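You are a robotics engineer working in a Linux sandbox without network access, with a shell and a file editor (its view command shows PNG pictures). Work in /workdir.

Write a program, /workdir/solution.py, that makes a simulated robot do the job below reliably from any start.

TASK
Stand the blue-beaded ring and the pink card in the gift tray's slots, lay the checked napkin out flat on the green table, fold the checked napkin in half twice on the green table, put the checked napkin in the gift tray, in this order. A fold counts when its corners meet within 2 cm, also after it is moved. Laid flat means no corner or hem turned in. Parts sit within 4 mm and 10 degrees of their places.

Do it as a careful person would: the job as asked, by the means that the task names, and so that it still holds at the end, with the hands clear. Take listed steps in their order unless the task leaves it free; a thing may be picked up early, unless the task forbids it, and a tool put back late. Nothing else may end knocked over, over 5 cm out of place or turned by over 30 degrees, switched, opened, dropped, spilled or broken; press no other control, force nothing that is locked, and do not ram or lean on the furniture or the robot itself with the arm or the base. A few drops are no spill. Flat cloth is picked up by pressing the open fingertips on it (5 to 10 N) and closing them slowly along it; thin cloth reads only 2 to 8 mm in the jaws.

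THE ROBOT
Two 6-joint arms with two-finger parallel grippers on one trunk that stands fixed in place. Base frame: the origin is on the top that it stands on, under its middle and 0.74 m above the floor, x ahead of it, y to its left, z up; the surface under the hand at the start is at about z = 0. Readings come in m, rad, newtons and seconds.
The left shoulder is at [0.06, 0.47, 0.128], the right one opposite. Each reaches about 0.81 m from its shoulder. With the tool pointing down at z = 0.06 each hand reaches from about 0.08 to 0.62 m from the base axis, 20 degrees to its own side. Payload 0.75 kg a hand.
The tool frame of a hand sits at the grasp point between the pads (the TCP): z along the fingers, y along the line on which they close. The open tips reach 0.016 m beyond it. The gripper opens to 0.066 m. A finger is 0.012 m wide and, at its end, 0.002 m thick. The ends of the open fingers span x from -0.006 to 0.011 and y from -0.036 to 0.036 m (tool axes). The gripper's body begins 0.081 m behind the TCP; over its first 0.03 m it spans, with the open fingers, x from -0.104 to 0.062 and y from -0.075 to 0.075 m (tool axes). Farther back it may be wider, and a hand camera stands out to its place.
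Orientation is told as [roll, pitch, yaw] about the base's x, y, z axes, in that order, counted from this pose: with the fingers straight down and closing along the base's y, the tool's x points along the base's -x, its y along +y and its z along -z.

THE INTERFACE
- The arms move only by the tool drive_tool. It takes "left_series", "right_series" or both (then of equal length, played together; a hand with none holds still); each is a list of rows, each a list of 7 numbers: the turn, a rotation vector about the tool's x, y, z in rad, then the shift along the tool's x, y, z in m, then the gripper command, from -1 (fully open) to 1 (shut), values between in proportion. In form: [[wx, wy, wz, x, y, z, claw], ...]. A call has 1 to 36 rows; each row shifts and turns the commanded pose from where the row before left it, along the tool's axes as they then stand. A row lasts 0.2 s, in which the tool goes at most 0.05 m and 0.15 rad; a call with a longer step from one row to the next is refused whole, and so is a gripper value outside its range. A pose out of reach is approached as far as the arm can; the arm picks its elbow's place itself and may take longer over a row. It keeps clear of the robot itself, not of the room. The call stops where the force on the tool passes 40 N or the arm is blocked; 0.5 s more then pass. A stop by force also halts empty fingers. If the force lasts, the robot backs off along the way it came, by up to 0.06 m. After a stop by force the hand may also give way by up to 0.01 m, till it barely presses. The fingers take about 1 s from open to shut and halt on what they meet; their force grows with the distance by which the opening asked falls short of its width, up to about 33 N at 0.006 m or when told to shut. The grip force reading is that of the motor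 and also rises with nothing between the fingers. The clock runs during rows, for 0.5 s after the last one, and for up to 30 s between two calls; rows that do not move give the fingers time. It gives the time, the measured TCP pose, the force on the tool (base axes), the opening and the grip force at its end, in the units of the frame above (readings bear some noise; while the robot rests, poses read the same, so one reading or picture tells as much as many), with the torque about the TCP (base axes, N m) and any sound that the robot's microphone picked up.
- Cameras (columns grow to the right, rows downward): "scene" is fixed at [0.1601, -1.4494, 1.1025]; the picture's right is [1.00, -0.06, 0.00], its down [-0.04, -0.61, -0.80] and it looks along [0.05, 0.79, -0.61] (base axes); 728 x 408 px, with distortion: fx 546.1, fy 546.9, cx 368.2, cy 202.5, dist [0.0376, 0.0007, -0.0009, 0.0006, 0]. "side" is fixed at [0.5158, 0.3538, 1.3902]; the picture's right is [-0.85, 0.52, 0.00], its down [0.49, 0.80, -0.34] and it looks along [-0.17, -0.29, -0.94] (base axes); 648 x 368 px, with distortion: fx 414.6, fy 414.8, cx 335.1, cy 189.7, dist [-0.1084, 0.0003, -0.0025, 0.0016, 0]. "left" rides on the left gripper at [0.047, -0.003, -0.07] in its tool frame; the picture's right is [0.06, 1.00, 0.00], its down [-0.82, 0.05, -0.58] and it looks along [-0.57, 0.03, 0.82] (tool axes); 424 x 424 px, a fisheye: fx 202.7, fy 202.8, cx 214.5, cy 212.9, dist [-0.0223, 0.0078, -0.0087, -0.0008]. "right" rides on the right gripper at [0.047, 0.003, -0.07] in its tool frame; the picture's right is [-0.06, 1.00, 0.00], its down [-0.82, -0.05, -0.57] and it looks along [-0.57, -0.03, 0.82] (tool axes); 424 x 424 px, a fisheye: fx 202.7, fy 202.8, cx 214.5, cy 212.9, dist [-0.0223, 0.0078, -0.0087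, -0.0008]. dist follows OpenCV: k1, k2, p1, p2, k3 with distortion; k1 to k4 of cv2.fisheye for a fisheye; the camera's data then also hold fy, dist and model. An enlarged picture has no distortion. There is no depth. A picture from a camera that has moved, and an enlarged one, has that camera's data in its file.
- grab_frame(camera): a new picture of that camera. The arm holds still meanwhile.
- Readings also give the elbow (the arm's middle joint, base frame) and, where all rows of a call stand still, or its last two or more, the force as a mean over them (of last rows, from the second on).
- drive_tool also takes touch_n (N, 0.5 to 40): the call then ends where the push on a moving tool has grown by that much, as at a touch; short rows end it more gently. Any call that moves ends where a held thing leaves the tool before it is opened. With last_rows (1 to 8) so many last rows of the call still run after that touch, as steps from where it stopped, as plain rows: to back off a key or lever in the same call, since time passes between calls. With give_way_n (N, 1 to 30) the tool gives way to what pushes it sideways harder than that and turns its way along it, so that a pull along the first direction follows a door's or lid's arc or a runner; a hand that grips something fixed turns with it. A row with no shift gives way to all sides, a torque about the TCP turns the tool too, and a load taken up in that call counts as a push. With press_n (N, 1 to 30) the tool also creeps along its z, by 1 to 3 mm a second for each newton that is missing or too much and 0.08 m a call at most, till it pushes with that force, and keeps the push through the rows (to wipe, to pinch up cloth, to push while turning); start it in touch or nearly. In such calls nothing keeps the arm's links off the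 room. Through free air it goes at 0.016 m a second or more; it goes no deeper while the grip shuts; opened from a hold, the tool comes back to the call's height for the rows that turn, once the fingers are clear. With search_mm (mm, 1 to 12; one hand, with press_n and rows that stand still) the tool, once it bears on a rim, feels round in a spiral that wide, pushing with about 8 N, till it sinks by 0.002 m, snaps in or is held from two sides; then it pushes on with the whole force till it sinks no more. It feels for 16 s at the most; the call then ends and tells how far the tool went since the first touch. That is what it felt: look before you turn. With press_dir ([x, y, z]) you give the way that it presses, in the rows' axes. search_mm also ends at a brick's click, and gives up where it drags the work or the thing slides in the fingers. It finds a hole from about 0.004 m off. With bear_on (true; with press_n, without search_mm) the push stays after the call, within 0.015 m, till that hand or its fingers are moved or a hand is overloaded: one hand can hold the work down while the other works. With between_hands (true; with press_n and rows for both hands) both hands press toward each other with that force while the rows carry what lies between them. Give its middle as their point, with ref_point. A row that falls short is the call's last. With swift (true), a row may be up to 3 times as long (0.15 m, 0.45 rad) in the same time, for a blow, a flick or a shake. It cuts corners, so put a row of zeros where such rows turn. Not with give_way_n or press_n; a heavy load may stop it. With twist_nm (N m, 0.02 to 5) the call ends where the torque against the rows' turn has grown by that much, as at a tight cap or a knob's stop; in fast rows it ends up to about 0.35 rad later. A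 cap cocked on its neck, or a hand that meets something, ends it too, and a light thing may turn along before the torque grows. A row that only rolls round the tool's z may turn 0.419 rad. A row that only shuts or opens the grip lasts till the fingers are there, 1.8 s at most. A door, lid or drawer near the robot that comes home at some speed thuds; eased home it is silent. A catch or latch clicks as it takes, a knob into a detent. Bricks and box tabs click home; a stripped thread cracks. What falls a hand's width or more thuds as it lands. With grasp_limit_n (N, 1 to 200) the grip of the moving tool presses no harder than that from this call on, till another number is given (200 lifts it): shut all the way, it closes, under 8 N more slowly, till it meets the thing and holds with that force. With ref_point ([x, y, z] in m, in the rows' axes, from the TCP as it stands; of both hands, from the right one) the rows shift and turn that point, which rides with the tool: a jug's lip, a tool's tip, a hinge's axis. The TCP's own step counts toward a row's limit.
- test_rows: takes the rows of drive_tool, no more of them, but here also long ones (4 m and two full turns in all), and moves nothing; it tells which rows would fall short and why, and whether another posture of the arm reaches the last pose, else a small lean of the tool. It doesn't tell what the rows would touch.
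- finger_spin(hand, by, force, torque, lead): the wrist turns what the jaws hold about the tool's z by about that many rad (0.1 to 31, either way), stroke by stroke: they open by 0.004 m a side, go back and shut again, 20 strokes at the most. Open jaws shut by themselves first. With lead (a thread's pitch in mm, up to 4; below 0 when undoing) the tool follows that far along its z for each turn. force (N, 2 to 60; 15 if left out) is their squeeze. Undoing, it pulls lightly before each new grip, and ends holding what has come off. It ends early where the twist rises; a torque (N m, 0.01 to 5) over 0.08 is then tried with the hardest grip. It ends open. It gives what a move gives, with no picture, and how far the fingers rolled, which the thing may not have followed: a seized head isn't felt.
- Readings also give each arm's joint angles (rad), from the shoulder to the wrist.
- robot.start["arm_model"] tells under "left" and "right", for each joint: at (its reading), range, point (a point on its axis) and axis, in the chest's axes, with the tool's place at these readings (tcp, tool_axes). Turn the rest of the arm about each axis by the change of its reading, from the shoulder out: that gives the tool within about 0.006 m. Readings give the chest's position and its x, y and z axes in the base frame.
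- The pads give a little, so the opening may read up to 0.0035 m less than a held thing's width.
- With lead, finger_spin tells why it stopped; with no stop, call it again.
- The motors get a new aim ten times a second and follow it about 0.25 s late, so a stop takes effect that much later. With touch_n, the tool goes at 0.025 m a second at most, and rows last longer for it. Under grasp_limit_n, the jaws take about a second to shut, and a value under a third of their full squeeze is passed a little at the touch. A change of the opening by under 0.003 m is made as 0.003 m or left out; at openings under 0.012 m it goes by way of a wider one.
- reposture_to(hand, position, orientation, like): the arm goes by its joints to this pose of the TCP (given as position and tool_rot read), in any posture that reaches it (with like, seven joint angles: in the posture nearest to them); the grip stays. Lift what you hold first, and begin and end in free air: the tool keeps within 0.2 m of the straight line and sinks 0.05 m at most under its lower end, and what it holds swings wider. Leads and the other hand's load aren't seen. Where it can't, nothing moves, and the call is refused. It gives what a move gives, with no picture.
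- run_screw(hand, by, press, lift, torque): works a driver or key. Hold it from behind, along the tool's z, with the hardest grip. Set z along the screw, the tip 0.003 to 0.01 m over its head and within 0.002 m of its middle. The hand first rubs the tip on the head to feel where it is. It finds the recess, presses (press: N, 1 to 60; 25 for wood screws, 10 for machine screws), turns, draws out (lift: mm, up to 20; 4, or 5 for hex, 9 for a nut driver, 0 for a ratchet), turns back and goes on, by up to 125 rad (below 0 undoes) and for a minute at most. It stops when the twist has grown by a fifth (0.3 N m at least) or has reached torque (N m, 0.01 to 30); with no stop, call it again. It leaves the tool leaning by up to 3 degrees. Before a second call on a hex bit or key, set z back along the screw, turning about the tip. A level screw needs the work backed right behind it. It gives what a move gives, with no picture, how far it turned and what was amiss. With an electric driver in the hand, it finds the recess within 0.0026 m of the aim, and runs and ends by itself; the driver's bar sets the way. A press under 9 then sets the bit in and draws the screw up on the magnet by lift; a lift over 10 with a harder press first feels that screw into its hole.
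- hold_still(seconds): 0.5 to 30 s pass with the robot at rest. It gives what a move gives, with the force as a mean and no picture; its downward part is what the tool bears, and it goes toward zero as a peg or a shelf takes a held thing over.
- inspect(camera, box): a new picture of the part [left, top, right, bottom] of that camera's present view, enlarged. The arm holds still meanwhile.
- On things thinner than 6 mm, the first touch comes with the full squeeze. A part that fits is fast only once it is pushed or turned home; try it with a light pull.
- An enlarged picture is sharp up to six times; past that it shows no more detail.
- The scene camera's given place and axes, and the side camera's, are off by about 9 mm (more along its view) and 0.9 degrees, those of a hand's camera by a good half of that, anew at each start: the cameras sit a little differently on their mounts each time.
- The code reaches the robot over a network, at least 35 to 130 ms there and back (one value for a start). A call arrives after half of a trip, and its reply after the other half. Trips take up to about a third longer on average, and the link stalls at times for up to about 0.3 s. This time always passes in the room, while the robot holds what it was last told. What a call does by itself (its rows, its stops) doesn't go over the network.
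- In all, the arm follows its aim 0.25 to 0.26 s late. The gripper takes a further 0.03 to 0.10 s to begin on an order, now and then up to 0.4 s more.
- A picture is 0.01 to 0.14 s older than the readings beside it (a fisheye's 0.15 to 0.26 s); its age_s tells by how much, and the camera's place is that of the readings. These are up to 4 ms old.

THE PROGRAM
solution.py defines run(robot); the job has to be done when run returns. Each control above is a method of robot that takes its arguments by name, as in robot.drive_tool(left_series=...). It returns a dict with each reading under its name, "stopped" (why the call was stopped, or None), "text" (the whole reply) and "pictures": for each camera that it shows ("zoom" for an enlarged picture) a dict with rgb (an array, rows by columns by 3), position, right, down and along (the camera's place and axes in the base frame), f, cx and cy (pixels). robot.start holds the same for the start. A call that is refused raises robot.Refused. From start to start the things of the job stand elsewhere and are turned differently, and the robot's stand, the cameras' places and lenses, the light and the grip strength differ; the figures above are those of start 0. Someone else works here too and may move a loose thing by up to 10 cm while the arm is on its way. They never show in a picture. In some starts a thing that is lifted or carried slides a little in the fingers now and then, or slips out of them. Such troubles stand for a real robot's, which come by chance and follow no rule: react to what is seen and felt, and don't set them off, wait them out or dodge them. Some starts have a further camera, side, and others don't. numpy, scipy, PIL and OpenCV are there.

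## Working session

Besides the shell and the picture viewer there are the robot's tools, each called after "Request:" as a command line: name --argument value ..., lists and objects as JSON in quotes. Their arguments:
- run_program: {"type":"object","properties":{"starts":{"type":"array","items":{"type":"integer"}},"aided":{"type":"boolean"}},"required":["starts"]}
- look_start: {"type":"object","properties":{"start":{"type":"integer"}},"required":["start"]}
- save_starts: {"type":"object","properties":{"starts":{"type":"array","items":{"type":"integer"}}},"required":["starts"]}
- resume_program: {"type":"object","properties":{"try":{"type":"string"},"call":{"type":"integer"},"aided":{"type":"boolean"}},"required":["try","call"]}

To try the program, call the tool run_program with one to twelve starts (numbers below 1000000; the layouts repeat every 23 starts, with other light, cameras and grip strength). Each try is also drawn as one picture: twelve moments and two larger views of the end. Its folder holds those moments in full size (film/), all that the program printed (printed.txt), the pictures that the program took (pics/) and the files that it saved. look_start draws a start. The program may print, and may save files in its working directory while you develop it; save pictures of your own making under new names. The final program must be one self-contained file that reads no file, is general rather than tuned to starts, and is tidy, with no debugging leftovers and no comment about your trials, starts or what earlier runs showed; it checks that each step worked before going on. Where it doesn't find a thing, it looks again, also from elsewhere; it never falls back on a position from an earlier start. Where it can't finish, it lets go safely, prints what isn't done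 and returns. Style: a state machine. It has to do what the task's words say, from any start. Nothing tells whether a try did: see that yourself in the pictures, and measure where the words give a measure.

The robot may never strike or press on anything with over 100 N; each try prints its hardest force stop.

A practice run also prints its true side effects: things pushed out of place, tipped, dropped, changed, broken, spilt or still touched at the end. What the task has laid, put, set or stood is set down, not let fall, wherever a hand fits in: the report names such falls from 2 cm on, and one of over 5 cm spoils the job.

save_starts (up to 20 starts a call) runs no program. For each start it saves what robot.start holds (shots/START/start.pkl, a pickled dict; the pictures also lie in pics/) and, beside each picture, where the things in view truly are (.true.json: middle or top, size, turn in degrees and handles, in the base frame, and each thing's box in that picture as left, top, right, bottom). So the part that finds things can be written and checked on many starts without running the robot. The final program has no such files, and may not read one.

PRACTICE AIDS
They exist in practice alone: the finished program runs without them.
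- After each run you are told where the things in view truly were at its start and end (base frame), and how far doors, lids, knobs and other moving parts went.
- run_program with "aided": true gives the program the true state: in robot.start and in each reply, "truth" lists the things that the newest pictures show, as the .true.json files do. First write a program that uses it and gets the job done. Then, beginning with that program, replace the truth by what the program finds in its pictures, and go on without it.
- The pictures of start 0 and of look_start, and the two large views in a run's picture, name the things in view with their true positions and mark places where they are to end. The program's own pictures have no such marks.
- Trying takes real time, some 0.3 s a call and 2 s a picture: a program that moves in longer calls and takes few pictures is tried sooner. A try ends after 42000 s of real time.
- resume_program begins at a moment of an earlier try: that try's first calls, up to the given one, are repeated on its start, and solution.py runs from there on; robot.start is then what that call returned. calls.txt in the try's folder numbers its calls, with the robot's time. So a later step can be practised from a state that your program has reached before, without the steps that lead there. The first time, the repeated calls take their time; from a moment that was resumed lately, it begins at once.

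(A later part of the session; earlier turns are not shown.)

```bash
cd /workdir; ls; wc -l src/* dev/*; cat src/a_head.py src/b_arm.py
```

```text
dev
mont.py
pics
runs
shots
show_truth.py
solution.py
src
start0
      0 src/__pycache__
     89 src/a_head.py
    137 src/b_arm.py
    124 src/c_picture.py
    152 src/d_calib.py
    139 src/e_body.py
      0 dev/__pycache__
     46 dev/base.py
     58 dev/cam.py
     61 dev/edgefit.py
     77 dev/fingerfit.py
     23 dev/gf2.py
     43 dev/glob_fit.py
     45 dev/harness.py
     25 dev/kin.py
     17 dev/test_calib_offline.py
   1036 total
"""Pack the gift tray: ring and card into their slots, napkin spread, folded twice and laid in.

Lengths are in metres and angles in radians, all in the base frame unless a name says otherwise.
"""
import itertools
from collections import namedtuple

import cv2
import numpy as np
from scipy import ndimage
from scipy.optimize import least_squares
from scipy.spatial.transform import Rotation

X, Y, Z = np.eye(3)
OPEN = 0.066                                # widest opening of the jaws
TIP = np.array([0.0035, 0.0, 0.016])        # middle of the fingertips, in the tool frame
DOWN = np.diag([-1.0, 1.0, -1.0])           # tool axes with the fingers straight down


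class Trouble(Exception):
    """A step did not work out."""


# ---------------------------------------------------------------------------- geometry

Pose = namedtuple("Pose", "p R")


def norm(v):
    return np.linalg.norm(v, axis=-1)


def unit(v):
    v = np.asarray(v, float)
    return v / np.maximum(norm(v), 1e-12)[..., None]


def rot(w):
    return cv2.Rodrigues(np.asarray(w, float))[0]


def rotvec(R):
    return Rotation.from_matrix(R).as_rotvec()


def nearest_rotation(M):
    u, _, v = np.linalg.svd(M)
    return u @ v


def wrap(angle, period=2 * np.pi):
    return (angle + period / 2) % period - period / 2


def heading(angle):
    return np.array([np.cos(angle), np.sin(angle), 0.0])


def bearing(v):
    return np.arctan2(v[1], v[0])


def at_height(p, z):
    return np.array([p[0], p[1], z], float)


def attitude(yaw, lean=0.0, toward=None):
    """Tool axes turned by yaw about the vertical, the fingers leaning toward a bearing."""
    toward = yaw if toward is None else toward
    return rot(lean * heading(toward - np.pi / 2)) @ rot(yaw * Z) @ DOWN


def by_tip(tip, R):
    """The tool pose that puts the fingertips at a point."""
    return Pose(np.asarray(tip, float) - R @ TIP, R)


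def shifted(pose, by):
    return Pose(pose.p + by, pose.R)


def blend(a, b, t):
    return Pose(a.p + (b.p - a.p) * t, rot(rotvec(b.R @ a.R.T) * t) @ a.R)


def rectangle(centre, yaw, size, z):
    """Corners, counter-clockwise, of a level rectangle whose first side runs along yaw."""
    signs = np.array([[-1, -1], [1, -1], [1, 1], [-1, 1]]) * np.asarray(size) / 2
    return at_height(centre, z) + signs @ [heading(yaw), heading(yaw + np.pi / 2)]
from a_head import *

# ---------------------------------------------------------------------------- arms


class Arm:
    """One arm: its kinematics, the errors of its readings, and what it was last told."""

    JOINTS = [0, 1, 3, 4, 5, 6]
    # Spread of the errors: joint zeros, place and tilt of the base, place and turn of the camera.
    SPREAD = np.array([0.03] * 6 + [0.003] * 3 + [0.003] * 2 + [0.006] * 3 + [0.007] * 3)
    FRICTION_LAG = np.array([0.004, 0.010, 0.008, 0.004, 0.004, 0.004])

    def __init__(self, start, name):
        self.name = name
        self.side = 1 if name == "left" else -1
        model = start["arm_model"][name]
        chest, axes = np.array(start["chest position"]), np.array(start["chest axes"])
        self.zero = np.array(model["at"])[self.JOINTS]
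        self.limits = np.array(model["range"])[self.JOINTS]
        self.points = np.array(model["point"])[self.JOINTS] @ axes + chest
        self.axes = unit(np.array(model["axis"])[self.JOINTS] @ axes)
        self.tool = Pose(np.array(model["tcp"]) @ axes + chest,
                         nearest_rotation((np.array(model["tool_axes"]) @ axes).T))
        self.shoulder = self.points[1]
        self.errors = np.zeros(len(self.SPREAD))
        self.read(start)
        camera = camera_pose(start["pictures"][name])
        self.mount = Pose(self.reading.R.T @ (camera.p - self.reading.p), self.reading.R.T @ camera.R)
        self.bias = np.zeros(6)
        self.width = OPEN if self.gap > OPEN - 0.003 else self.gap
        self.take_reading_as_command()

    def read(self, reply):
        self.reading = Pose(np.array(reply[self.name + "_position"]),
                            Rotation.from_euler("xyz", reply[self.name + "_tool_rot"]).as_matrix() @ DOWN)
        self.q = self.joints_of(self.reading, np.array(reply[self.name + "_joint angles"])[self.JOINTS])
        self.gap = reply[self.name + "_grip_width"]
        self.force = np.array(reply.get(self.name + "_mean force", reply[self.name + "_force"]))

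    def take_reading_as_command(self):
        self.command, self.goal, self.way = self.reading, self.q, np.zeros(6)

    def chain(self, q):
        """Tool pose, and a point and the direction of each joint's axis, at these joint angles."""
        R, t = np.eye(3), np.zeros(3)
        points, axes = np.empty((6, 3)), np.empty((6, 3))
        for j in range(6):
            points[j], axes[j] = R @ self.points[j] + t, R @ self.axes[j]
            R = R @ rot(self.axes[j] * (q[j] - self.zero[j]))
            t = points[j] - R @ self.points[j]
        return Pose(R @ self.tool.p + t, R @ self.tool.R), points, axes

    def invert(self, pose, seed):
        """Joint angles next to the seed that come nearest to a pose, and by how much they miss it."""
        q = np.array(seed, float)
        for _ in range(25):
            (p, R), points, axes = self.chain(q)
            miss = np.r_[pose.p - p, 0.2 * rotvec(pose.R @ R.T)]
            if norm(miss) < 1e-6:
                break
            J = np.r_[np.cross(axes, p - points).T, 0.2 * axes.T]
            step = np.linalg.solve(J.T @ J + 1e-6 * np.eye(6), J.T @ miss)
            q += step * min(1.0, 0.5 / np.abs(step).max())
        return q, norm(miss)

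    def joints_of(self, reading, seed):
        q, miss = self.invert(reading, seed)
        return q if miss < 1e-4 and np.abs(q - seed).max() < 0.005 else np.array(seed)

    def pose_at(self, q, errors=None):
        """Where the tool truly is when the joints read q."""
        e = self.errors if errors is None else errors
        p, R = self.chain(q + e[:6])[0]
        tilt = rot([e[9], e[10], 0.0])
        return Pose(self.shoulder + tilt @ (p - self.shoulder) + e[6:9], tilt @ R)

    def mount_with(self, errors):
        return Pose(self.mount.p + errors[11:14], rot(errors[14:17]) @ self.mount.R)

    def camera_at(self, q, errors=None):
        e = self.errors if errors is None else errors
        tool, mount = self.pose_at(q, e), self.mount_with(e)
        return Pose(tool.p + tool.R @ mount.p, tool.R @ mount.R)

    @property
    def pose(self):
        return self.pose_at(self.q)

    @property
    def aim(self):
        return self.pose_at(self.goal)

    @property
    def tip(self):
        p, R = self.pose
        return p + R @ TIP

    def posture_for(self, pose):
        """A first guess of the joint angles: elbow up, forearm unrolled, wrist bent down."""
        out = pose.p - 0.2 * pose.R[:, 2] - self.shoulder
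        sense = self.axes[0, 2]
        q = np.array([sense * bearing(out), 0.0, 1.5, 0.0, 1.5, 0.0])
        R = self.chain(q)[0].R
        swing = np.cross(R[:, 2], pose.R[:, 2])
        R = rot(unit(swing) * np.arctan2(norm(swing), R[:, 2] @ pose.R[:, 2])) @ R
        q[5] = np.sign(self.axes[5] @ self.tool.R[:, 2]) * rotvec(R.T @ pose.R)[2]
        return q

    def solve(self, pose, seed=None):
        """The joint readings at which the tool truly has this pose, or None if it can't."""
        e = self.errors
        untilt = rot([-e[9], -e[10], 0.0])
        ideal = Pose(self.shoulder + untilt @ (pose.p - self.shoulder - e[6:9]), untilt @ pose.R)
        q, miss = self.invert(ideal, self.posture_for(ideal) if seed is None else seed + e[:6])
        q -= e[:6]
        if seed is None:
            q[5] = wrap(q[5])
        return q if miss < 1e-4 and self.margin(q) > 0 else None

    def margin(self, q):
        """How far a posture is from the joints' ends, a straight elbow and a straight wrist."""
        ends = min((q - self.limits[:, 0]).min(), (self.limits[:, 1] - q).min()) - 0.05
        return min(ends, q[2] - 0.4, q[4] - 0.2)

    def row_to(self, q, width):
        """The drive row that takes the joints to q, leading them by what friction holds them back."""
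        self.way = np.clip(self.way + (q - self.goal) / 0.001, -1, 1)
        old, new = self.command, self.chain(q + self.bias + self.way * self.FRICTION_LAG)[0]
        self.goal, self.command, self.width = q, new, width
        row = np.r_[rotvec(old.R.T @ new.R), old.R.T @ (new.p - old.p), 1 - 2 * width / OPEN]
        return [float(v) for v in row]


def camera_pose(data):
    axes = np.array([data["right"], data["down"], data["along"]], float)
    return Pose(np.array(data["position"], float), nearest_rotation(axes.T))wc: src/__pycache__: Is a directory
wc: dev/__pycache__: Is a directory
```

```bash
cd /workdir; cat src/c_picture.py src/d_calib.py
```

```text
from b_arm import *

# ---------------------------------------------------------------------------- pictures


class View:
    """A hand camera's lens at a pose: maps between points and pixels."""

    def __init__(self, data, pose):
        self.p, self.R = pose
        self.focal = np.array([data["f"], data.get("fy", data["f"])])
        self.centre = np.array([data["cx"], data["cy"]])
        self.fisheye = data["dist"] if data.get("model") == "fisheye" else None

    def stretch(self, angle):
        k, a = self.fisheye, np.minimum(angle * angle, 1.7)
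        return 1 + a * (k[0] + a * (k[1] + a * (k[2] + a * k[3])))

    def project(self, points):
        c = (np.asarray(points, float) - self.p) @ self.R
        if self.fisheye is None:
            return c[..., :2] / np.maximum(c[..., 2:], 1e-6) * self.focal + self.centre
        angle = np.arctan2(norm(c[..., :2]), c[..., 2])
        return unit(c[..., :2]) * (angle * self.stretch(angle))[..., None] * self.focal + self.centre

    def rays(self, pixels):
        xy = (np.asarray(pixels, float) - self.centre) / self.focal
        if self.fisheye is None:
            return unit(np.concatenate([xy, np.ones_like(xy[..., :1])], -1)) @ self.R.T
        angle = radius = norm(xy)
        for _ in range(8):
            angle = radius / self.stretch(angle)
        return np.concatenate([unit(xy) * np.sin(angle)[..., None], np.cos(angle)[..., None]], -1) @ self.R.T

    def on_level(self, pixels, z):
        """Where the pixels' rays meet the level z; far away for rays that miss it."""
        rays = self.rays(pixels)
        return self.p + rays * ((z - self.p[2]) / np.minimum(rays[..., 2], -1e-3))[..., None]


class Picture:
    """A hand camera's picture, its colours told relative to the green of the table."""

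    def __init__(self, arm, data, green=None):
        self.arm, self.data, self.width = arm, data, arm.gap
        camera = camera_pose(data)
        R = camera.R @ arm.mount.R.T
        self.q = arm.joints_of(Pose(camera.p - R @ arm.mount.p, R), arm.q)
        rgb = ndimage.gaussian_filter(data["rgb"].astype(np.float32), (0.7, 0.7, 0)) + 2
        self.green = table_green(rgb) if green is None else green
        self.rgb = rgb / self.green.astype(np.float32)
        self.light = self.rgb[..., 1]
        self.red = np.log(self.rgb[..., 0] / self.light)
        self.blue = np.log(self.rgb[..., 2] / self.light)

    def view(self, errors=None):
        return View(self.data, self.arm.camera_at(self.q, errors))

    def view_from_tool(self, errors=None):
        return View(self.data, self.arm.mount_with(self.arm.errors if errors is None else errors))

    def shows(self, pixels):
        height, width = self.light.shape
        inside = (pixels > 3).all(-1) & (pixels < [width - 4, height - 4]).all(-1)
        if self.data.get("model") == "fisheye":
            inside &= norm(pixels - [self.data["cx"], self.data["cy"]]) < 0.485 * width
        return inside


def table_green(rgb):
    rgb = rgb[::3, ::3].reshape(-1, 3)
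    red, blue = np.log(rgb[:, 0] / rgb[:, 1]), np.log(rgb[:, 2] / rgb[:, 1])
    green = (rgb[:, 1] > 70) & (blue < -0.1) & (blue > -0.48) & (red > -0.25) & (red < -0.45 * blue - 0.1)
    return np.median(rgb[green if green.any() else slice(None)], axis=0)


def sample(image, pixels):
    return ndimage.map_coordinates(image, [pixels[..., 1], pixels[..., 0]], order=1, mode="nearest")


def pixels_of(mask):
    return np.argwhere(mask)[:, ::-1].astype(float)


def blobs(mask, least):
    """The connected parts of a mask with at least so many pixels, largest first."""
    labels, count = ndimage.label(mask)
    sizes = np.bincount(labels.ravel(), minlength=count + 1)[1:]
    return [labels == i + 1 for i in np.argsort(-sizes) if sizes[i] >= least]


Outline = namedtuple("Outline", "points along outward")


def straight_outline(a, b, outward, count, trim=0.08):
    t = np.linspace(trim, 1 - trim, count)[:, None]
    return Outline(a + (b - a) * t, np.tile(unit(b - a), (count, 1)), np.tile(outward, (count, 1)))


def joined(outlines):
    return Outline(*(np.concatenate(part) for part in zip(*outlines)))


Edges = namedtuple("Edges", "pixels normals step")


def find_edges(view, outline, image, reach):
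    """Next to each point of an outline, the place where the image rises most steeply outward."""
    start = view.project(outline.points)
    along = unit(view.project(outline.points + 1e-4 * outline.along) - start)
    normals = along[:, ::-1] * [-1, 1]
    normals *= np.sign(((view.project(outline.points + 1e-4 * outline.outward) - start) * normals).sum(1))[:, None]
    offsets = np.arange(-reach - 4, reach + 4.01, 0.5)
    profile = sample(image, start[:, None] + normals[:, None] * offsets[:, None])
    rise = profile[:, 6:] - profile[:, :-6]
    rows, best = np.arange(len(start))[:, None], np.argmax(rise[:, 5:-5], axis=1)[:, None] + 5
    around = np.arange(-5, 6)
    weights = np.maximum(rise[rows, best + around] - rise[rows, best] / 2, 0)
    offset = offsets[best[:, 0] + 3] + 0.5 * (weights @ around) / np.maximum(weights.sum(1), 1e-9)
    return Edges(start + normals * offset[:, None], normals, rise[rows, best][:, 0])


def edge_misses(view, points, edges):
    return ((view.project(points) - edges.pixels) * edges.normals).sum(1)
from c_picture import *

# ---------------------------------------------------------------------------- calibration

TRAY_SIZE = np.array([0.300, 0.250])        # its first side runs from the napkin's bed to the slots
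TRAY_RIM = 0.0285                           # height of the rounded rim's outline


def finger_outline(width):
    """Edges of both fingers as their own camera sees them, in the tool frame."""
    edges = [([0.0085, 0.0026, 0.0163], [0.0170, 0.0198, -0.025], [0, 1, 1], 8, 0.1),
             ([0.0085, 0.0001, 0.0163], [-0.0011, 0.0001, 0.0163], [0, -1, 1], 4, 0.25),
             ([-0.0011, 0.0001, 0.0163], [-0.0180, 0.0047, -0.030], [-1, -1, 0], 10, 0.1)]
    return joined(straight_outline((a + Y * width / 2) * mirror, (b + Y * width / 2) * mirror,
                                   mirror * outward, count, trim)
                  for mirror in (np.array([1, 1, 1]), np.array([1, -1, 1]))
                  for a, b, outward, count, trim in edges)


def fit_camera_to_fingers(pictures):
    """Shift an arm's camera till the fingers lie where its pictures show them; returns their edges."""
    first, arm = pictures[0], pictures[0].arm
    backlit = np.minimum(np.percentile([p.light for p in pictures], 80, axis=0), 0.7)
    outline = finger_outline(first.width)
    blurred = ndimage.gaussian_filter(backlit, 2.0)
    view = first.view_from_tool(np.zeros_like(arm.errors))
    steps = np.arange(-0.018, 0.0181, 0.0015)
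    shifts = np.array(list(itertools.product(steps, repeat=3)))[:, None]
    contrast = sum(sign * sample(blurred, view.project(outline.points + sign * 0.0012 * outline.outward - shifts))
                   for sign in (1, -1))
    arm.errors[11:14] = shifts[np.argmax(contrast.sum(1)), 0]
    for reach in (5, 2):
        edges = find_edges(first.view_from_tool(), outline, backlit, reach)

        def misses(mount):
            view = first.view_from_tool(np.r_[arm.errors[:11], mount])
            return np.r_[edge_misses(view, outline.points, edges) / 0.2, mount / Arm.SPREAD[11:]]

        arm.errors[11:] = least_squares(misses, arm.errors[11:], loss="soft_l1", x_scale=0.005).x
    return first, outline.points, edges


def table_outline(table):
    """The table's four edges; table holds its yaw and how far each edge lies along its normal."""
    normals = [heading(table[0] + k * np.pi / 2) for k in range(4)]
    corners = [normals[k] * table[1 + k] + normals[k - 1] * table[1 + (k - 1) % 4] for k in range(4)]
    return joined(straight_outline(corners[k], corners[(k + 1) % 4], normals[k], 40, 0.02) for k in range(4))


def tray_outline(tray):
    """The tray's rim; tray holds its x, y and yaw. Outward is away from the table's green."""
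    corners = rectangle(tray, tray[2], TRAY_SIZE + 0.0008, TRAY_RIM)
    return joined(straight_outline(corners[k], corners[(k + 1) % 4], heading(tray[2] + (k + 1) * np.pi / 2), 16)
                  for k in range(4))


def green_edges(picture, outline, reach):
    """Edges where the table's green ends, and which of them are clearly seen."""
    view = picture.view()
    edges = find_edges(view, outline, picture.red, reach)
    near = edges.pixels[:, None] + edges.normals[:, None] * np.arange(-4, 5)[:, None]
    clear = (edges.step > 0.05) & (sample(picture.light, near).min(1) > 0.42) & picture.shows(edges.pixels)
    clear &= (np.abs(sample(picture.red, near[:, 0])) < 0.04) & (np.abs(sample(picture.blue, near[:, 0])) < 0.05)
    return edges, clear


def tray_edges(picture, tray, reach):
    outline = tray_outline(tray)
    edges, clear = green_edges(picture, outline, reach)
    return edges, clear & (((picture.view().p - outline.points) * outline.outward).sum(1) > 0.01)


def is_table(picture):
    return (np.abs(picture.red) < 0.05) & (np.abs(picture.blue) < 0.06) & (picture.light > 0.3)


def is_navy(picture):
    return (picture.blue > 0.6) & (picture.light < 0.7) & (picture.light > 0.15)


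def is_pink(picture):
    return (picture.red > 0.65) & (picture.blue > 0.3) & (picture.light > 0.2)


def guess_table(pictures):
    """Rough edges of the table, from how far its green reaches in the pictures."""
    seen = [p.view().on_level(pixels_of(ndimage.binary_erosion(is_table(p), iterations=2))[::5], 0)
            for p in pictures]
    table = [0.0]
    for k in range(4):
        normal = heading(k * np.pi / 2)
        reaches = []
        for picture, points in zip(pictures, seen):
            camera = picture.view().p
            points = points[norm(points - camera) < 3 * camera[2]]
            if len(points) > 100:
                reaches.append(np.percentile(points @ normal, 99.7))
        table.append(np.sort(reaches)[-2:].mean())
    return np.array(table)


def guess_tray(pictures):
    """Rough x, y and yaw of the tray, from the picture that shows its two slotted blocks best."""
    best, tray = 0, None
    for picture in pictures:
        view = picture.view()
        found = [[view.on_level(pixels_of(blob), 0.03) for blob in blobs(mask, 60)[:4]]
                 for mask in (is_navy(picture), is_pink(picture))]
        for navy, pink in itertools.product(*found):
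            areas = [cv2.contourArea(cv2.convexHull(block[:, :2].astype(np.float32))) for block in (navy, pink)]
            a, b = navy.mean(0), pink.mean(0)
            score = min(len(navy), len(pink)) / (0.1 + abs(norm(a - b) - 0.115) / 0.01)
            if 0.08 < norm(a - b) < 0.15 and min(areas) > 0.002 and max(areas) < 0.007 and score > best:
                yaw = bearing(a - b) - np.pi / 2
                best, tray = score, np.r_[((a + b) / 2 - 0.122 * heading(yaw))[:2], yaw]
    return tray


def calibrate(arms, pictures, tray):
    """Fit the arms' errors, the table's edges and the tray's place to the pictures.

    Returns the table, the tray and the typical miss in pixels."""
    fingers = [fit_camera_to_fingers([p for p in pictures if p.arm is arm]) for arm in arms]
    size = len(Arm.SPREAD)
    x = np.r_[np.concatenate([arm.errors for arm in arms]), guess_table(pictures), tray]
    prior = np.r_[np.zeros(2 * size), x[2 * size:]]
    spread = np.r_[Arm.SPREAD, Arm.SPREAD, [0.1] * 8]

    def split(x):
        return {arms[0]: x[:size], arms[1]: x[size:2 * size]}, x[2 * size:-3], x[-3:]

    def misses(x):
        errors, table, tray = split(x)
        points = np.r_[table_outline(table).points, tray_outline(tray).points]
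        parts = [edge_misses(p.view(errors[p.arm]), points[clear], edges) / 0.5 for p, clear, edges in seen]
        parts += [edge_misses(p.view_from_tool(errors[p.arm]), tips, edges) / 0.15 for p, tips, edges in fingers]
        return np.concatenate(parts + [(x - prior) / spread])

    for reach, tolerance in ((24, 8), (14, 4), (7, 2), (3, 1)):
        errors, table, tray = split(x)
        seen = []
        for picture in pictures:
            found, clear = zip(green_edges(picture, table_outline(table), reach), tray_edges(picture, tray, reach))
            clear = np.concatenate(clear)
            seen.append((picture, clear, Edges(*(np.concatenate(part)[clear] for part in zip(*found)))))
        fit = least_squares(misses, x, loss="cauchy", f_scale=tolerance, x_scale=spread, max_nfev=8)
        x = fit.x
        errors, table, tray = split(x)
        for arm in arms:
            arm.errors = errors[arm].copy()
    count = sum(clear.sum() for _, clear, _ in seen)
    return table, tray, 0.5 * np.median(np.abs(fit.fun[:count]))
```

```bash
cd /workdir; cat src/e_body.py dev/harness.py solution.py
```

```text
from d_calib import *

# ---------------------------------------------------------------------------- motion

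ROW_SHIFT, ROW_TURN, ROWS = 0.032, 0.11, 36     # longest row that is planned, and rows in a call


class Stopped(Trouble):
    """The robot ended a move early."""


class Body:
    """Moves both arms by poses that the tools truly are to have, and takes pictures."""

    def __init__(self, robot):
        self.robot = robot
        self.left, self.right = self.arms = [Arm(robot.start, name) for name in ("left", "right")]
        self.greens = {}

    def other(self, arm):
        return self.right if arm is self.left else self.left

    def note(self, reply):
        for arm in self.arms:
            arm.read(reply)
        return reply

    def synchronise(self, arm):
        """Make the arm's commanded pose known, by sending it to where it is."""
        like = np.insert(arm.q, 2, 0.0)
        turn = Rotation.from_matrix(arm.reading.R @ DOWN).as_euler("xyz")
        arm.take_reading_as_command()
        self.note(self.robot.reposture_to(hand=arm.name, position=arm.reading.p.tolist(),
                                          orientation=turn.tolist(), like=like.tolist()))

    def play(self, tracks, **options):
        """Run tracks, each a list of joint angles and openings; a short one waits at its end."""
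        length = max(len(track) for track in tracks.values())
        for first in range(0, length, ROWS):
            rows = range(first, min(first + ROWS, length))
            series = {arm.name + "_series": [arm.row_to(*track[min(i, len(track) - 1)]) for i in rows]
                      for arm, track in tracks.items()}
            reply = self.note(self.robot.drive_tool(**series, **options))
            if reply["stopped"] or "approached as far as" in reply["text"]:
                for arm in self.arms:
                    arm.take_reading_as_command()
                raise Stopped(reply["stopped"] or "a row fell short")

    @staticmethod
    def rows_between(a, b, step=ROW_SHIFT):
        return int(max(1, np.ceil(norm(b.p - a.p) / step), np.ceil(norm(rotvec(b.R @ a.R.T)) / ROW_TURN)))

    @staticmethod
    def track(arm, poses, width=None):
        q, track = arm.goal, []
        for pose in poses:
            q = arm.solve(pose, q)
            if q is None:
                raise Trouble(f"the {arm.name} hand can't reach {np.round(pose.p, 3)}")
            track.append((q, arm.width if width is None else width))
        return track

    def follow(self, paths, step=ROW_SHIFT, widths=None, rest=0, **options):
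        """Take the tools in straight lines through lists of poses that are equally long."""
        corners = {arm: [arm.aim] + list(path) for arm, path in paths.items()}
        poses = {arm: [] for arm in paths}
        for k in range(min(len(path) for path in paths.values())):
            count = max(self.rows_between(*corner[k:k + 2], step) for corner in corners.values())
            for arm, corner in corners.items():
                poses[arm] += [blend(*corner[k:k + 2], (i + 1) / count) for i in range(count)]
        self.play({arm: self.track(arm, path + path[-1:] * rest, (widths or {}).get(arm))
                   for arm, path in poses.items()}, **options)

    def move(self, poses, **options):
        self.follow({arm: [pose] for arm, pose in poses.items()}, **options)

    def swing(self, postures, widths=None, rest=0):
        """Take the arms to these joint angles, each joint at an even pace."""
        count = 1
        for arm, q in postures.items():
            way = [arm.pose_at(arm.goal + (q - arm.goal) * t) for t in np.linspace(0, 1, 11)]
            pace = max(max(norm(b.p - a.p) / ROW_SHIFT, norm(rotvec(b.R @ a.R.T)) / ROW_TURN)
                       for a, b in zip(way, way[1:]))
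            count = max(count, int(np.ceil(10 * pace)))
        self.play({arm: [(arm.goal + (q - arm.goal) * min(1, (i + 1) / count), (widths or {}).get(arm, arm.width))
                         for i in range(count + rest)] for arm, q in postures.items()})

    def settle(self, arms, tolerance=0.001, tries=4):
        """Correct arms in free air till their tips are within a tolerance of their aim."""
        for _ in range(tries):
            off = [arm for arm in arms if norm(arm.pose.p - arm.aim.p) > tolerance]
            if not off:
                break
            tracks = {}
            for arm in off:
                tracks[arm] = [(arm.goal, arm.width)]
                arm.bias, arm.goal = arm.bias + arm.goal - arm.q, arm.q
            self.play(tracks)

    def grip(self, widths, pace=None, **options):
        """Set the openings; with a pace, by about so much in each row."""
        count = 1 if pace is None else max(1, int(max(abs(w - arm.width) for arm, w in widths.items()) / pace))
        self.play({arm: [(arm.goal, arm.width + (w - arm.width) * (i + 1) / count) for i in range(count)]
                   for arm, w in widths.items()}, **options)

    def look(self, arm):
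        data = self.robot.grab_frame(camera=arm.name)["pictures"][arm.name]
        return Picture(arm, data, self.greens.get(arm))

    def zoom(self, arm, point, radius):
        """An enlarged picture of a ball around a point."""
        view = View(self.robot.start["pictures"][arm.name], arm.camera_at(arm.q))
        half = view.focal[0] * np.arctan2(radius, norm(point - view.p))
        box = np.clip(view.project(point) + [[-half], [half]], 0, 2 * view.centre.min())
        data = self.robot.inspect(camera=arm.name, box=[int(v) for v in box.ravel()])["pictures"]["zoom"]
        return Picture(arm, data, self.greens.get(arm))


# Tips' x, y (toward the arm's own side) and z, the tool's yaw (inward) and lean, and the lean's bearing.
SURVEY = {"left": [(0.38, 0.33, 0.24, 0.3, 0.0, 0.3), (0.33, 0.34, 0.18, -0.9, 0.0, 0.0),
                   (0.36, 0.25, 0.16, 0.9, -0.3, 0.9), (0.30, 0.22, 0.20, 2.3, -0.1, 0.9),
                   (0.24, 0.12, 0.17, 2.6, 0.2, 2.0), (0.33, 0.00, 0.20, 1.5, 0.35, 1.2),
                   (0.42, -0.08, 0.15, 1.3, 0.75, 1.0), (0.27, -0.12, 0.16, 1.0, 0.7, 1.2)],
          "right": [(0.36, 0.16, 0.22, 0.9, 0.3, 0.9), (0.27, 0.14, 0.17, 2.4, 0.0, 0.9),
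                    (0.26, 0.36, 0.24, 0.0, -0.2, 0.5), (0.38, 0.30, 0.14, -0.7, 0.0, 0.0),
                    (0.31, 0.32, 0.17, 0.9, -0.35, 0.6), (0.45, 0.36, 0.19, 0.1, -0.1, 0.3),
                    (0.33, 0.42, 0.20, -1.4, 0.2, -0.8), (0.42, 0.42, 0.13, 2.0, 0.3, 1.5)]}


def survey(body):
    """Pictures of the table from a round of postures."""
    pictures = []
    for stop in zip(*(SURVEY[arm.name] for arm in body.arms)):
        postures = {}
        for arm, (x, y, z, yaw, lean, toward) in zip(body.arms, stop):
            postures[arm] = arm.solve(by_tip([x, arm.side * y, z], attitude(-arm.side * yaw, lean, -arm.side * toward)))
        body.swing(postures, widths={arm: OPEN for arm in body.arms}, rest=1)
        pictures += [body.look(arm) for arm in body.arms]
    return pictures
import sys,os,time,pickle,glob
sys.path.insert(0,'/workdir/src')
import numpy as np
np.set_printoptions(precision=4,suppress=True,linewidth=200)
class Dev:
    """logs calls; keeps the newest truth"""
    def __init__(s,robot,base=0):
        s._r=robot; s.start=robot.start; s.Refused=robot.Refused; s.n=base; s.truth={}; s.body=None; s.moves=[]; s.t=robot.start.get('t',0); s.t0=time.time()
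        s._truth(robot.start)
    def _truth(s,r):
        for t in r.get('truth') or []: s.truth[t['name']+('_top' if 'top' in t else '')]=t
    def __getattr__(s,name):
        f=getattr(s._r,name)
        def call(**k):
            r=f(**k); s.n+=1; s._truth(r); s.t=r.get('t',s.t)
            if name=='drive_tool' and s.body:
                s.moves.append({a.name:dict(goal=a.goal,way=a.way,bias=a.bias.copy(),cmd=a.command,q=np.array(r[a.name+'_joint angles'])[a.JOINTS],F=r[a.name+'_force'],moved=a.name+'_series' in k,rows=len(k.get(a.name+'_series',[]))) for a in s.body.arms})
            if 'text' in r and name not in('grab_frame','inspect'):
                std=('t','position','tool_rot','force','moment','grip_width','gripper_force','joint angles','elbow','chest position','chest axes','mean force','stops so far','hardest press of base, trunk or arm so far')
                ex=[l for l in r['text'].split('\n') if l.split(':')[0].replace('left_','').replace('right_','') not in std and 'joints allow' not in l]
                if ex: print('   !!',s.n,ex)
            return r
        return call
    def save(s,name,obj):
        b=s.body; b.robot=None
        pickle.dump((s.n,s.start,s.truth,b,obj),open(name+'.pkl','wb')); b.robot=s
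        print('CHECKPOINT',name,'call',s.n,'t',s.t,'real',round(time.time()-s.t0))
def begin(robot):
    sys.stdout=open('out.txt','w',buffering=1)
    return Dev(robot)
def resume(robot,path):
    d=begin(robot); d.n,d.start,T,d.body,obj=pickle.load(open(path,'rb')); d.truth={**T,**d.truth}; d.body.robot=d
    return d,d.body,obj
def film(d,tag,cams=('side','scene'),at=None,half=0.25):
    import cv2
    from cam import Cam
    for c in cams:
        if c not in d.start['pictures']: continue
        C=Cam(d.start['pictures'][c]); at=np.array([0.35,0.05,0.1] if at is None else at); u=C.proj(at); h=C.f[0]*half/np.linalg.norm(at-C.p); H,W=C.rgb.shape[:2]
        box=[int(max(0,u[0]-h*1.2)),int(max(0,u[1]-h)),int(min(W,u[0]+h*1.2)),int(min(H,u[1]+h))]
        im=d.inspect(camera=c,box=box)['pictures']['zoom']['rgb']
        os.makedirs('v',exist_ok=True); cv2.imwrite(f'v/{d.n:03d}_{tag}_{c}.png',im[...,::-1])
def keep(d,tag,pic):
    import cv2
    os.makedirs('v',exist_ok=True); cv2.imwrite(f'v/{d.n:03d}_{tag}_{pic.arm.name}.png',pic.data['rgb'][...,::-1])
import sys; sys.path.insert(0,'/workdir/dev')
from harness import *
from e_body import *
def run(robot):
    d=begin(robot); b=d.body=Body(d); L,R=b.arms
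    for a in b.arms: b.synchronise(a)
    pics=survey(b)
    tray=guess_tray(pics); table,tray,m=calibrate(b.arms,pics,tray)
    for a in b.arms: b.greens[a]=np.median([p.green for p in pics if p.arm is a],0)
    print(table,tray,m,[a.errors for a in b.arms])
    b.swing({L:L.solve(by_tip([0.35,0.3,0.2],attitude(-0.5))),R:R.solve(by_tip([0.3,-0.25,0.2],attitude(0.7)))},rest=1)
    d.save('calib',(pics,table,tray))
    nap=d.truth['checked napkin']; c=np.array(nap['own_corners'][3]); out=unit(at_height(c-nap['centre'],0))
    p=at_height(c-0.022*out,0)
    yaw=bearing(out); yaw=wrap(yaw-bearing(p-L.shoulder),np.pi)+bearing(p-L.shoulder)
    A=attitude(yaw)
    b.swing({L:L.solve(by_tip(p+0.10*Z,A))},widths={L:0.036})
    b.move({L:by_tip(p+0.02*Z,A)}); b.settle([L]); print('tip',L.tip,p); keep(d,'above',b.look(L))
    for z in(0.008,0.004,0,-0.004):
        b.move({L:by_tip(p+z*Z,A)},rest=2); print(z,L.tip,L.force)
    keep(d,'press',b.look(L))
    b.grip({L:0},pace=0.005); b.grip({L:0}); print('gap',L.gap,L.tip)
    keep(d,'shut',b.look(L))
    b.move({L:by_tip(p+0.06*Z,A)},step=0.02); print('gap',L.gap); keep(d,'lift',b.look(L)); film(d,'lift',at=p,half=0.12)
    b.move({L:by_tip([0.42,0.3,0.25],attitude(-0.4,0.5))},step=0.02)
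    b.move({L:by_tip([0.42,0.15,0.46],attitude(-0.7,1.2))},step=0.02,rest=3); print('gap',L.gap)
    keep(d,'hang',b.look(R)); film(d,'hang',at=[0.42,0.15,0.25],half=0.3)
    print(d.truth['checked napkin'],L.tip)
    d.save('hang',None); pickle.dump(d.moves,open('moves.pkl','wb'))
```

```bash
cd /workdir; cat mont.py; ls runs/006_start3 runs/006_start3/v; cat runs/006_start3/out.txt | cut -c1-400; python3 mont.py 2 420 start0/pics/000_scene.png start0/pics/000_side.png start0/pics/000_left.png start0/pics/000_right.png
```

```text
import sys,glob
from PIL import Image, ImageDraw
def mont(files,out,cols=3,h=424,label=True):
    ims=[Image.open(f).convert('RGB') for f in files]
    ims=[i.resize((int(i.width*h/i.height),h),Image.LANCZOS) for i in ims]
    rows=[list(zip(ims,files))[i:i+cols] for i in range(0,len(ims),cols)]
    W=max(sum(i.width for i,_ in r) for r in rows)
    M=Image.new('RGB',(W,h*len(rows)))
    d=ImageDraw.Draw(M)
    for k,r in enumerate(rows):
        x=0
        for i,f in r:
            M.paste(i,(x,k*h))
            if label: d.text((x+3,k*h+3),f.split('/')[-1][:-4],fill=(255,255,0))
            x+=i.width
    M.save(out)
if __name__=='__main__':
    import os; os.system("rm -f /workdir/pics/m.png")
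    mont([f for f in sys.argv[3:] if os.path.exists(f)],'/workdir/pics/m.png',int(sys.argv[1]),int(sys.argv[2]))
runs/006_start3:
calib.pkl
calls.txt
film
film.png
hang.pkl
moves.pkl
out.txt
pics
printed.txt
solution.py
v

runs/006_start3/v:
034_above_left.png
039_press_left.png
042_shut_left.png
044_lift_left.png
045_lift_side.png
046_lift_scene.png
049_hang_right.png
050_hang_side.png
051_hang_scene.png
[0.0028 0.7495 0.6313 0.0773 0.622 ] [ 0.3389 -0.3314  0.0056] 0.18353024734192727 [array([-0.0128,  0.0156, -0.0179,  0.0224, -0.0011,  0.0421,  0.0002,  0.0021,  0.0011, -0.0021, -0.0086,  0.0001, -0.003 , -0.0047,  0.0013,  0.0017,  0.0057]), array([ 0.0048,  0.0057, -0.0102, -0.0051, -0.0363, -0.0379, -0.0002, -0.0021,  0.0013, -0.0028,  0.0013,  0.0001, -0.0077,  0.0013,  0.0037,  0.0037, -0.
CHECKPOINT calib call 27 t 46.6 real 118
tip [0.4384 0.4174 0.0195] [0.4396 0.418  0.    ]
0.008 [0.4386 0.418  0.0118] [ 1.23 -0.54  2.86]
0.004 [0.4394 0.418  0.008 ] [ 0.87 -0.15  3.25]
0 [0.4395 0.4181 0.0045] [ 0.74 -0.36  3.83]
-0.004 [0.4414 0.4176 0.004 ] [-0.03 -0.74 11.62]
gap 0.0062 [0.4419 0.4172 0.0044]
gap 0.002
gap 0.0022
{'name': 'checked napkin', 'centre': [0.415, 0.149, 0.249], 'corners': [[0.424, 0.077, 0.198], [0.51, 0.14, 0.151], [0.372, 0.227, 0.144], [0.34, 0.162, 0.101]], 'top_z': 0.483, 'own_corners': [[0.456, 0.187, 0.152], [0.408, 0.126, 0.032], [0.394, 0.09, 0.203], [0.435, 0.142, 0.48]], 'lies_open': 0.13} [0.4165 0.1528 0.4643]
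CHECKPOINT hang call 51 t 79.1 real 481
```

View /workdir/pics/m.png

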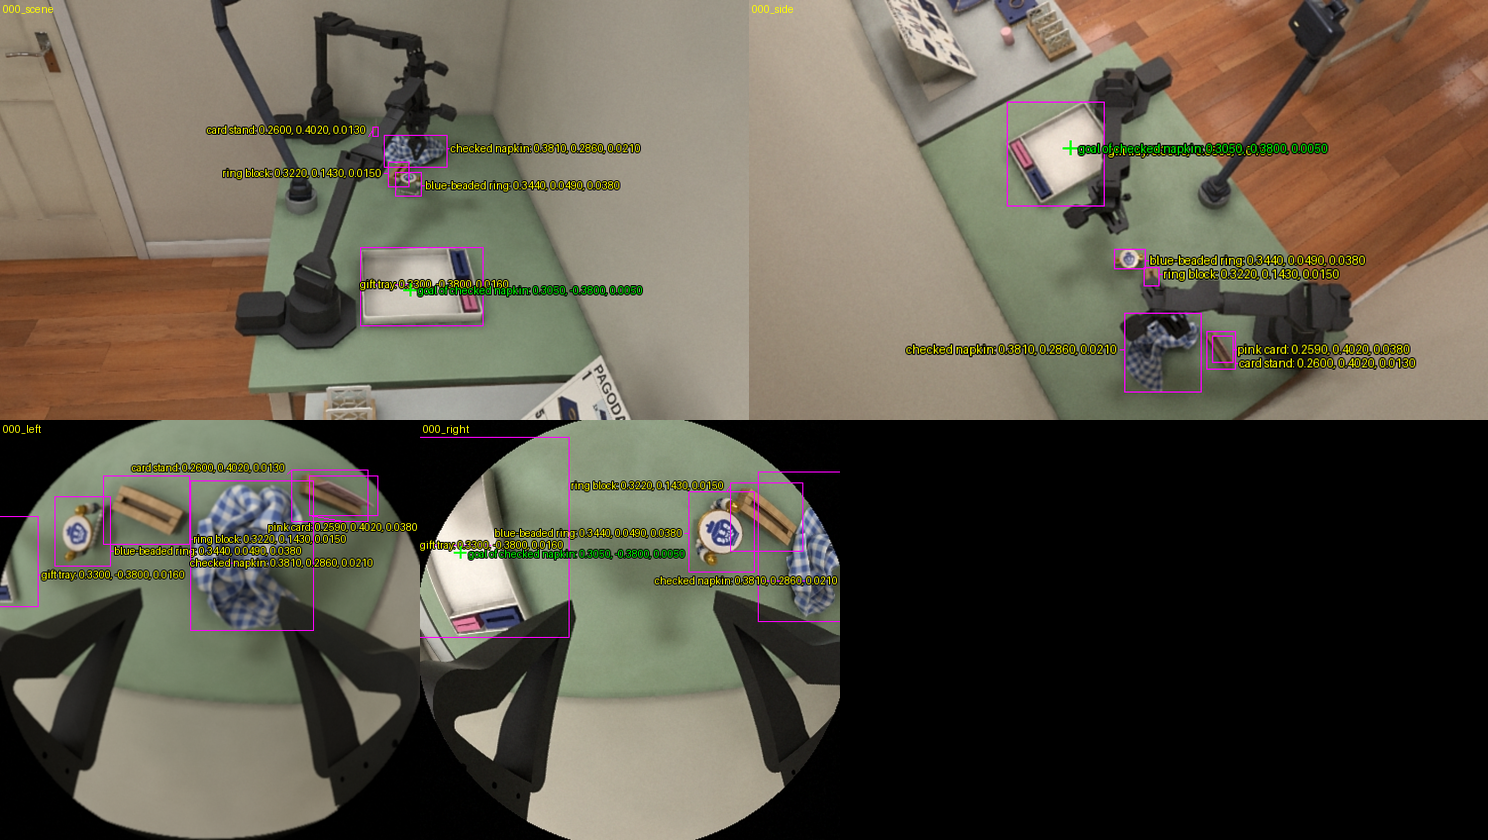

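```bash
cd /workdir; python3 mont.py 4 380 runs/006_start3/v/*.png
```

```text
(no output)
```

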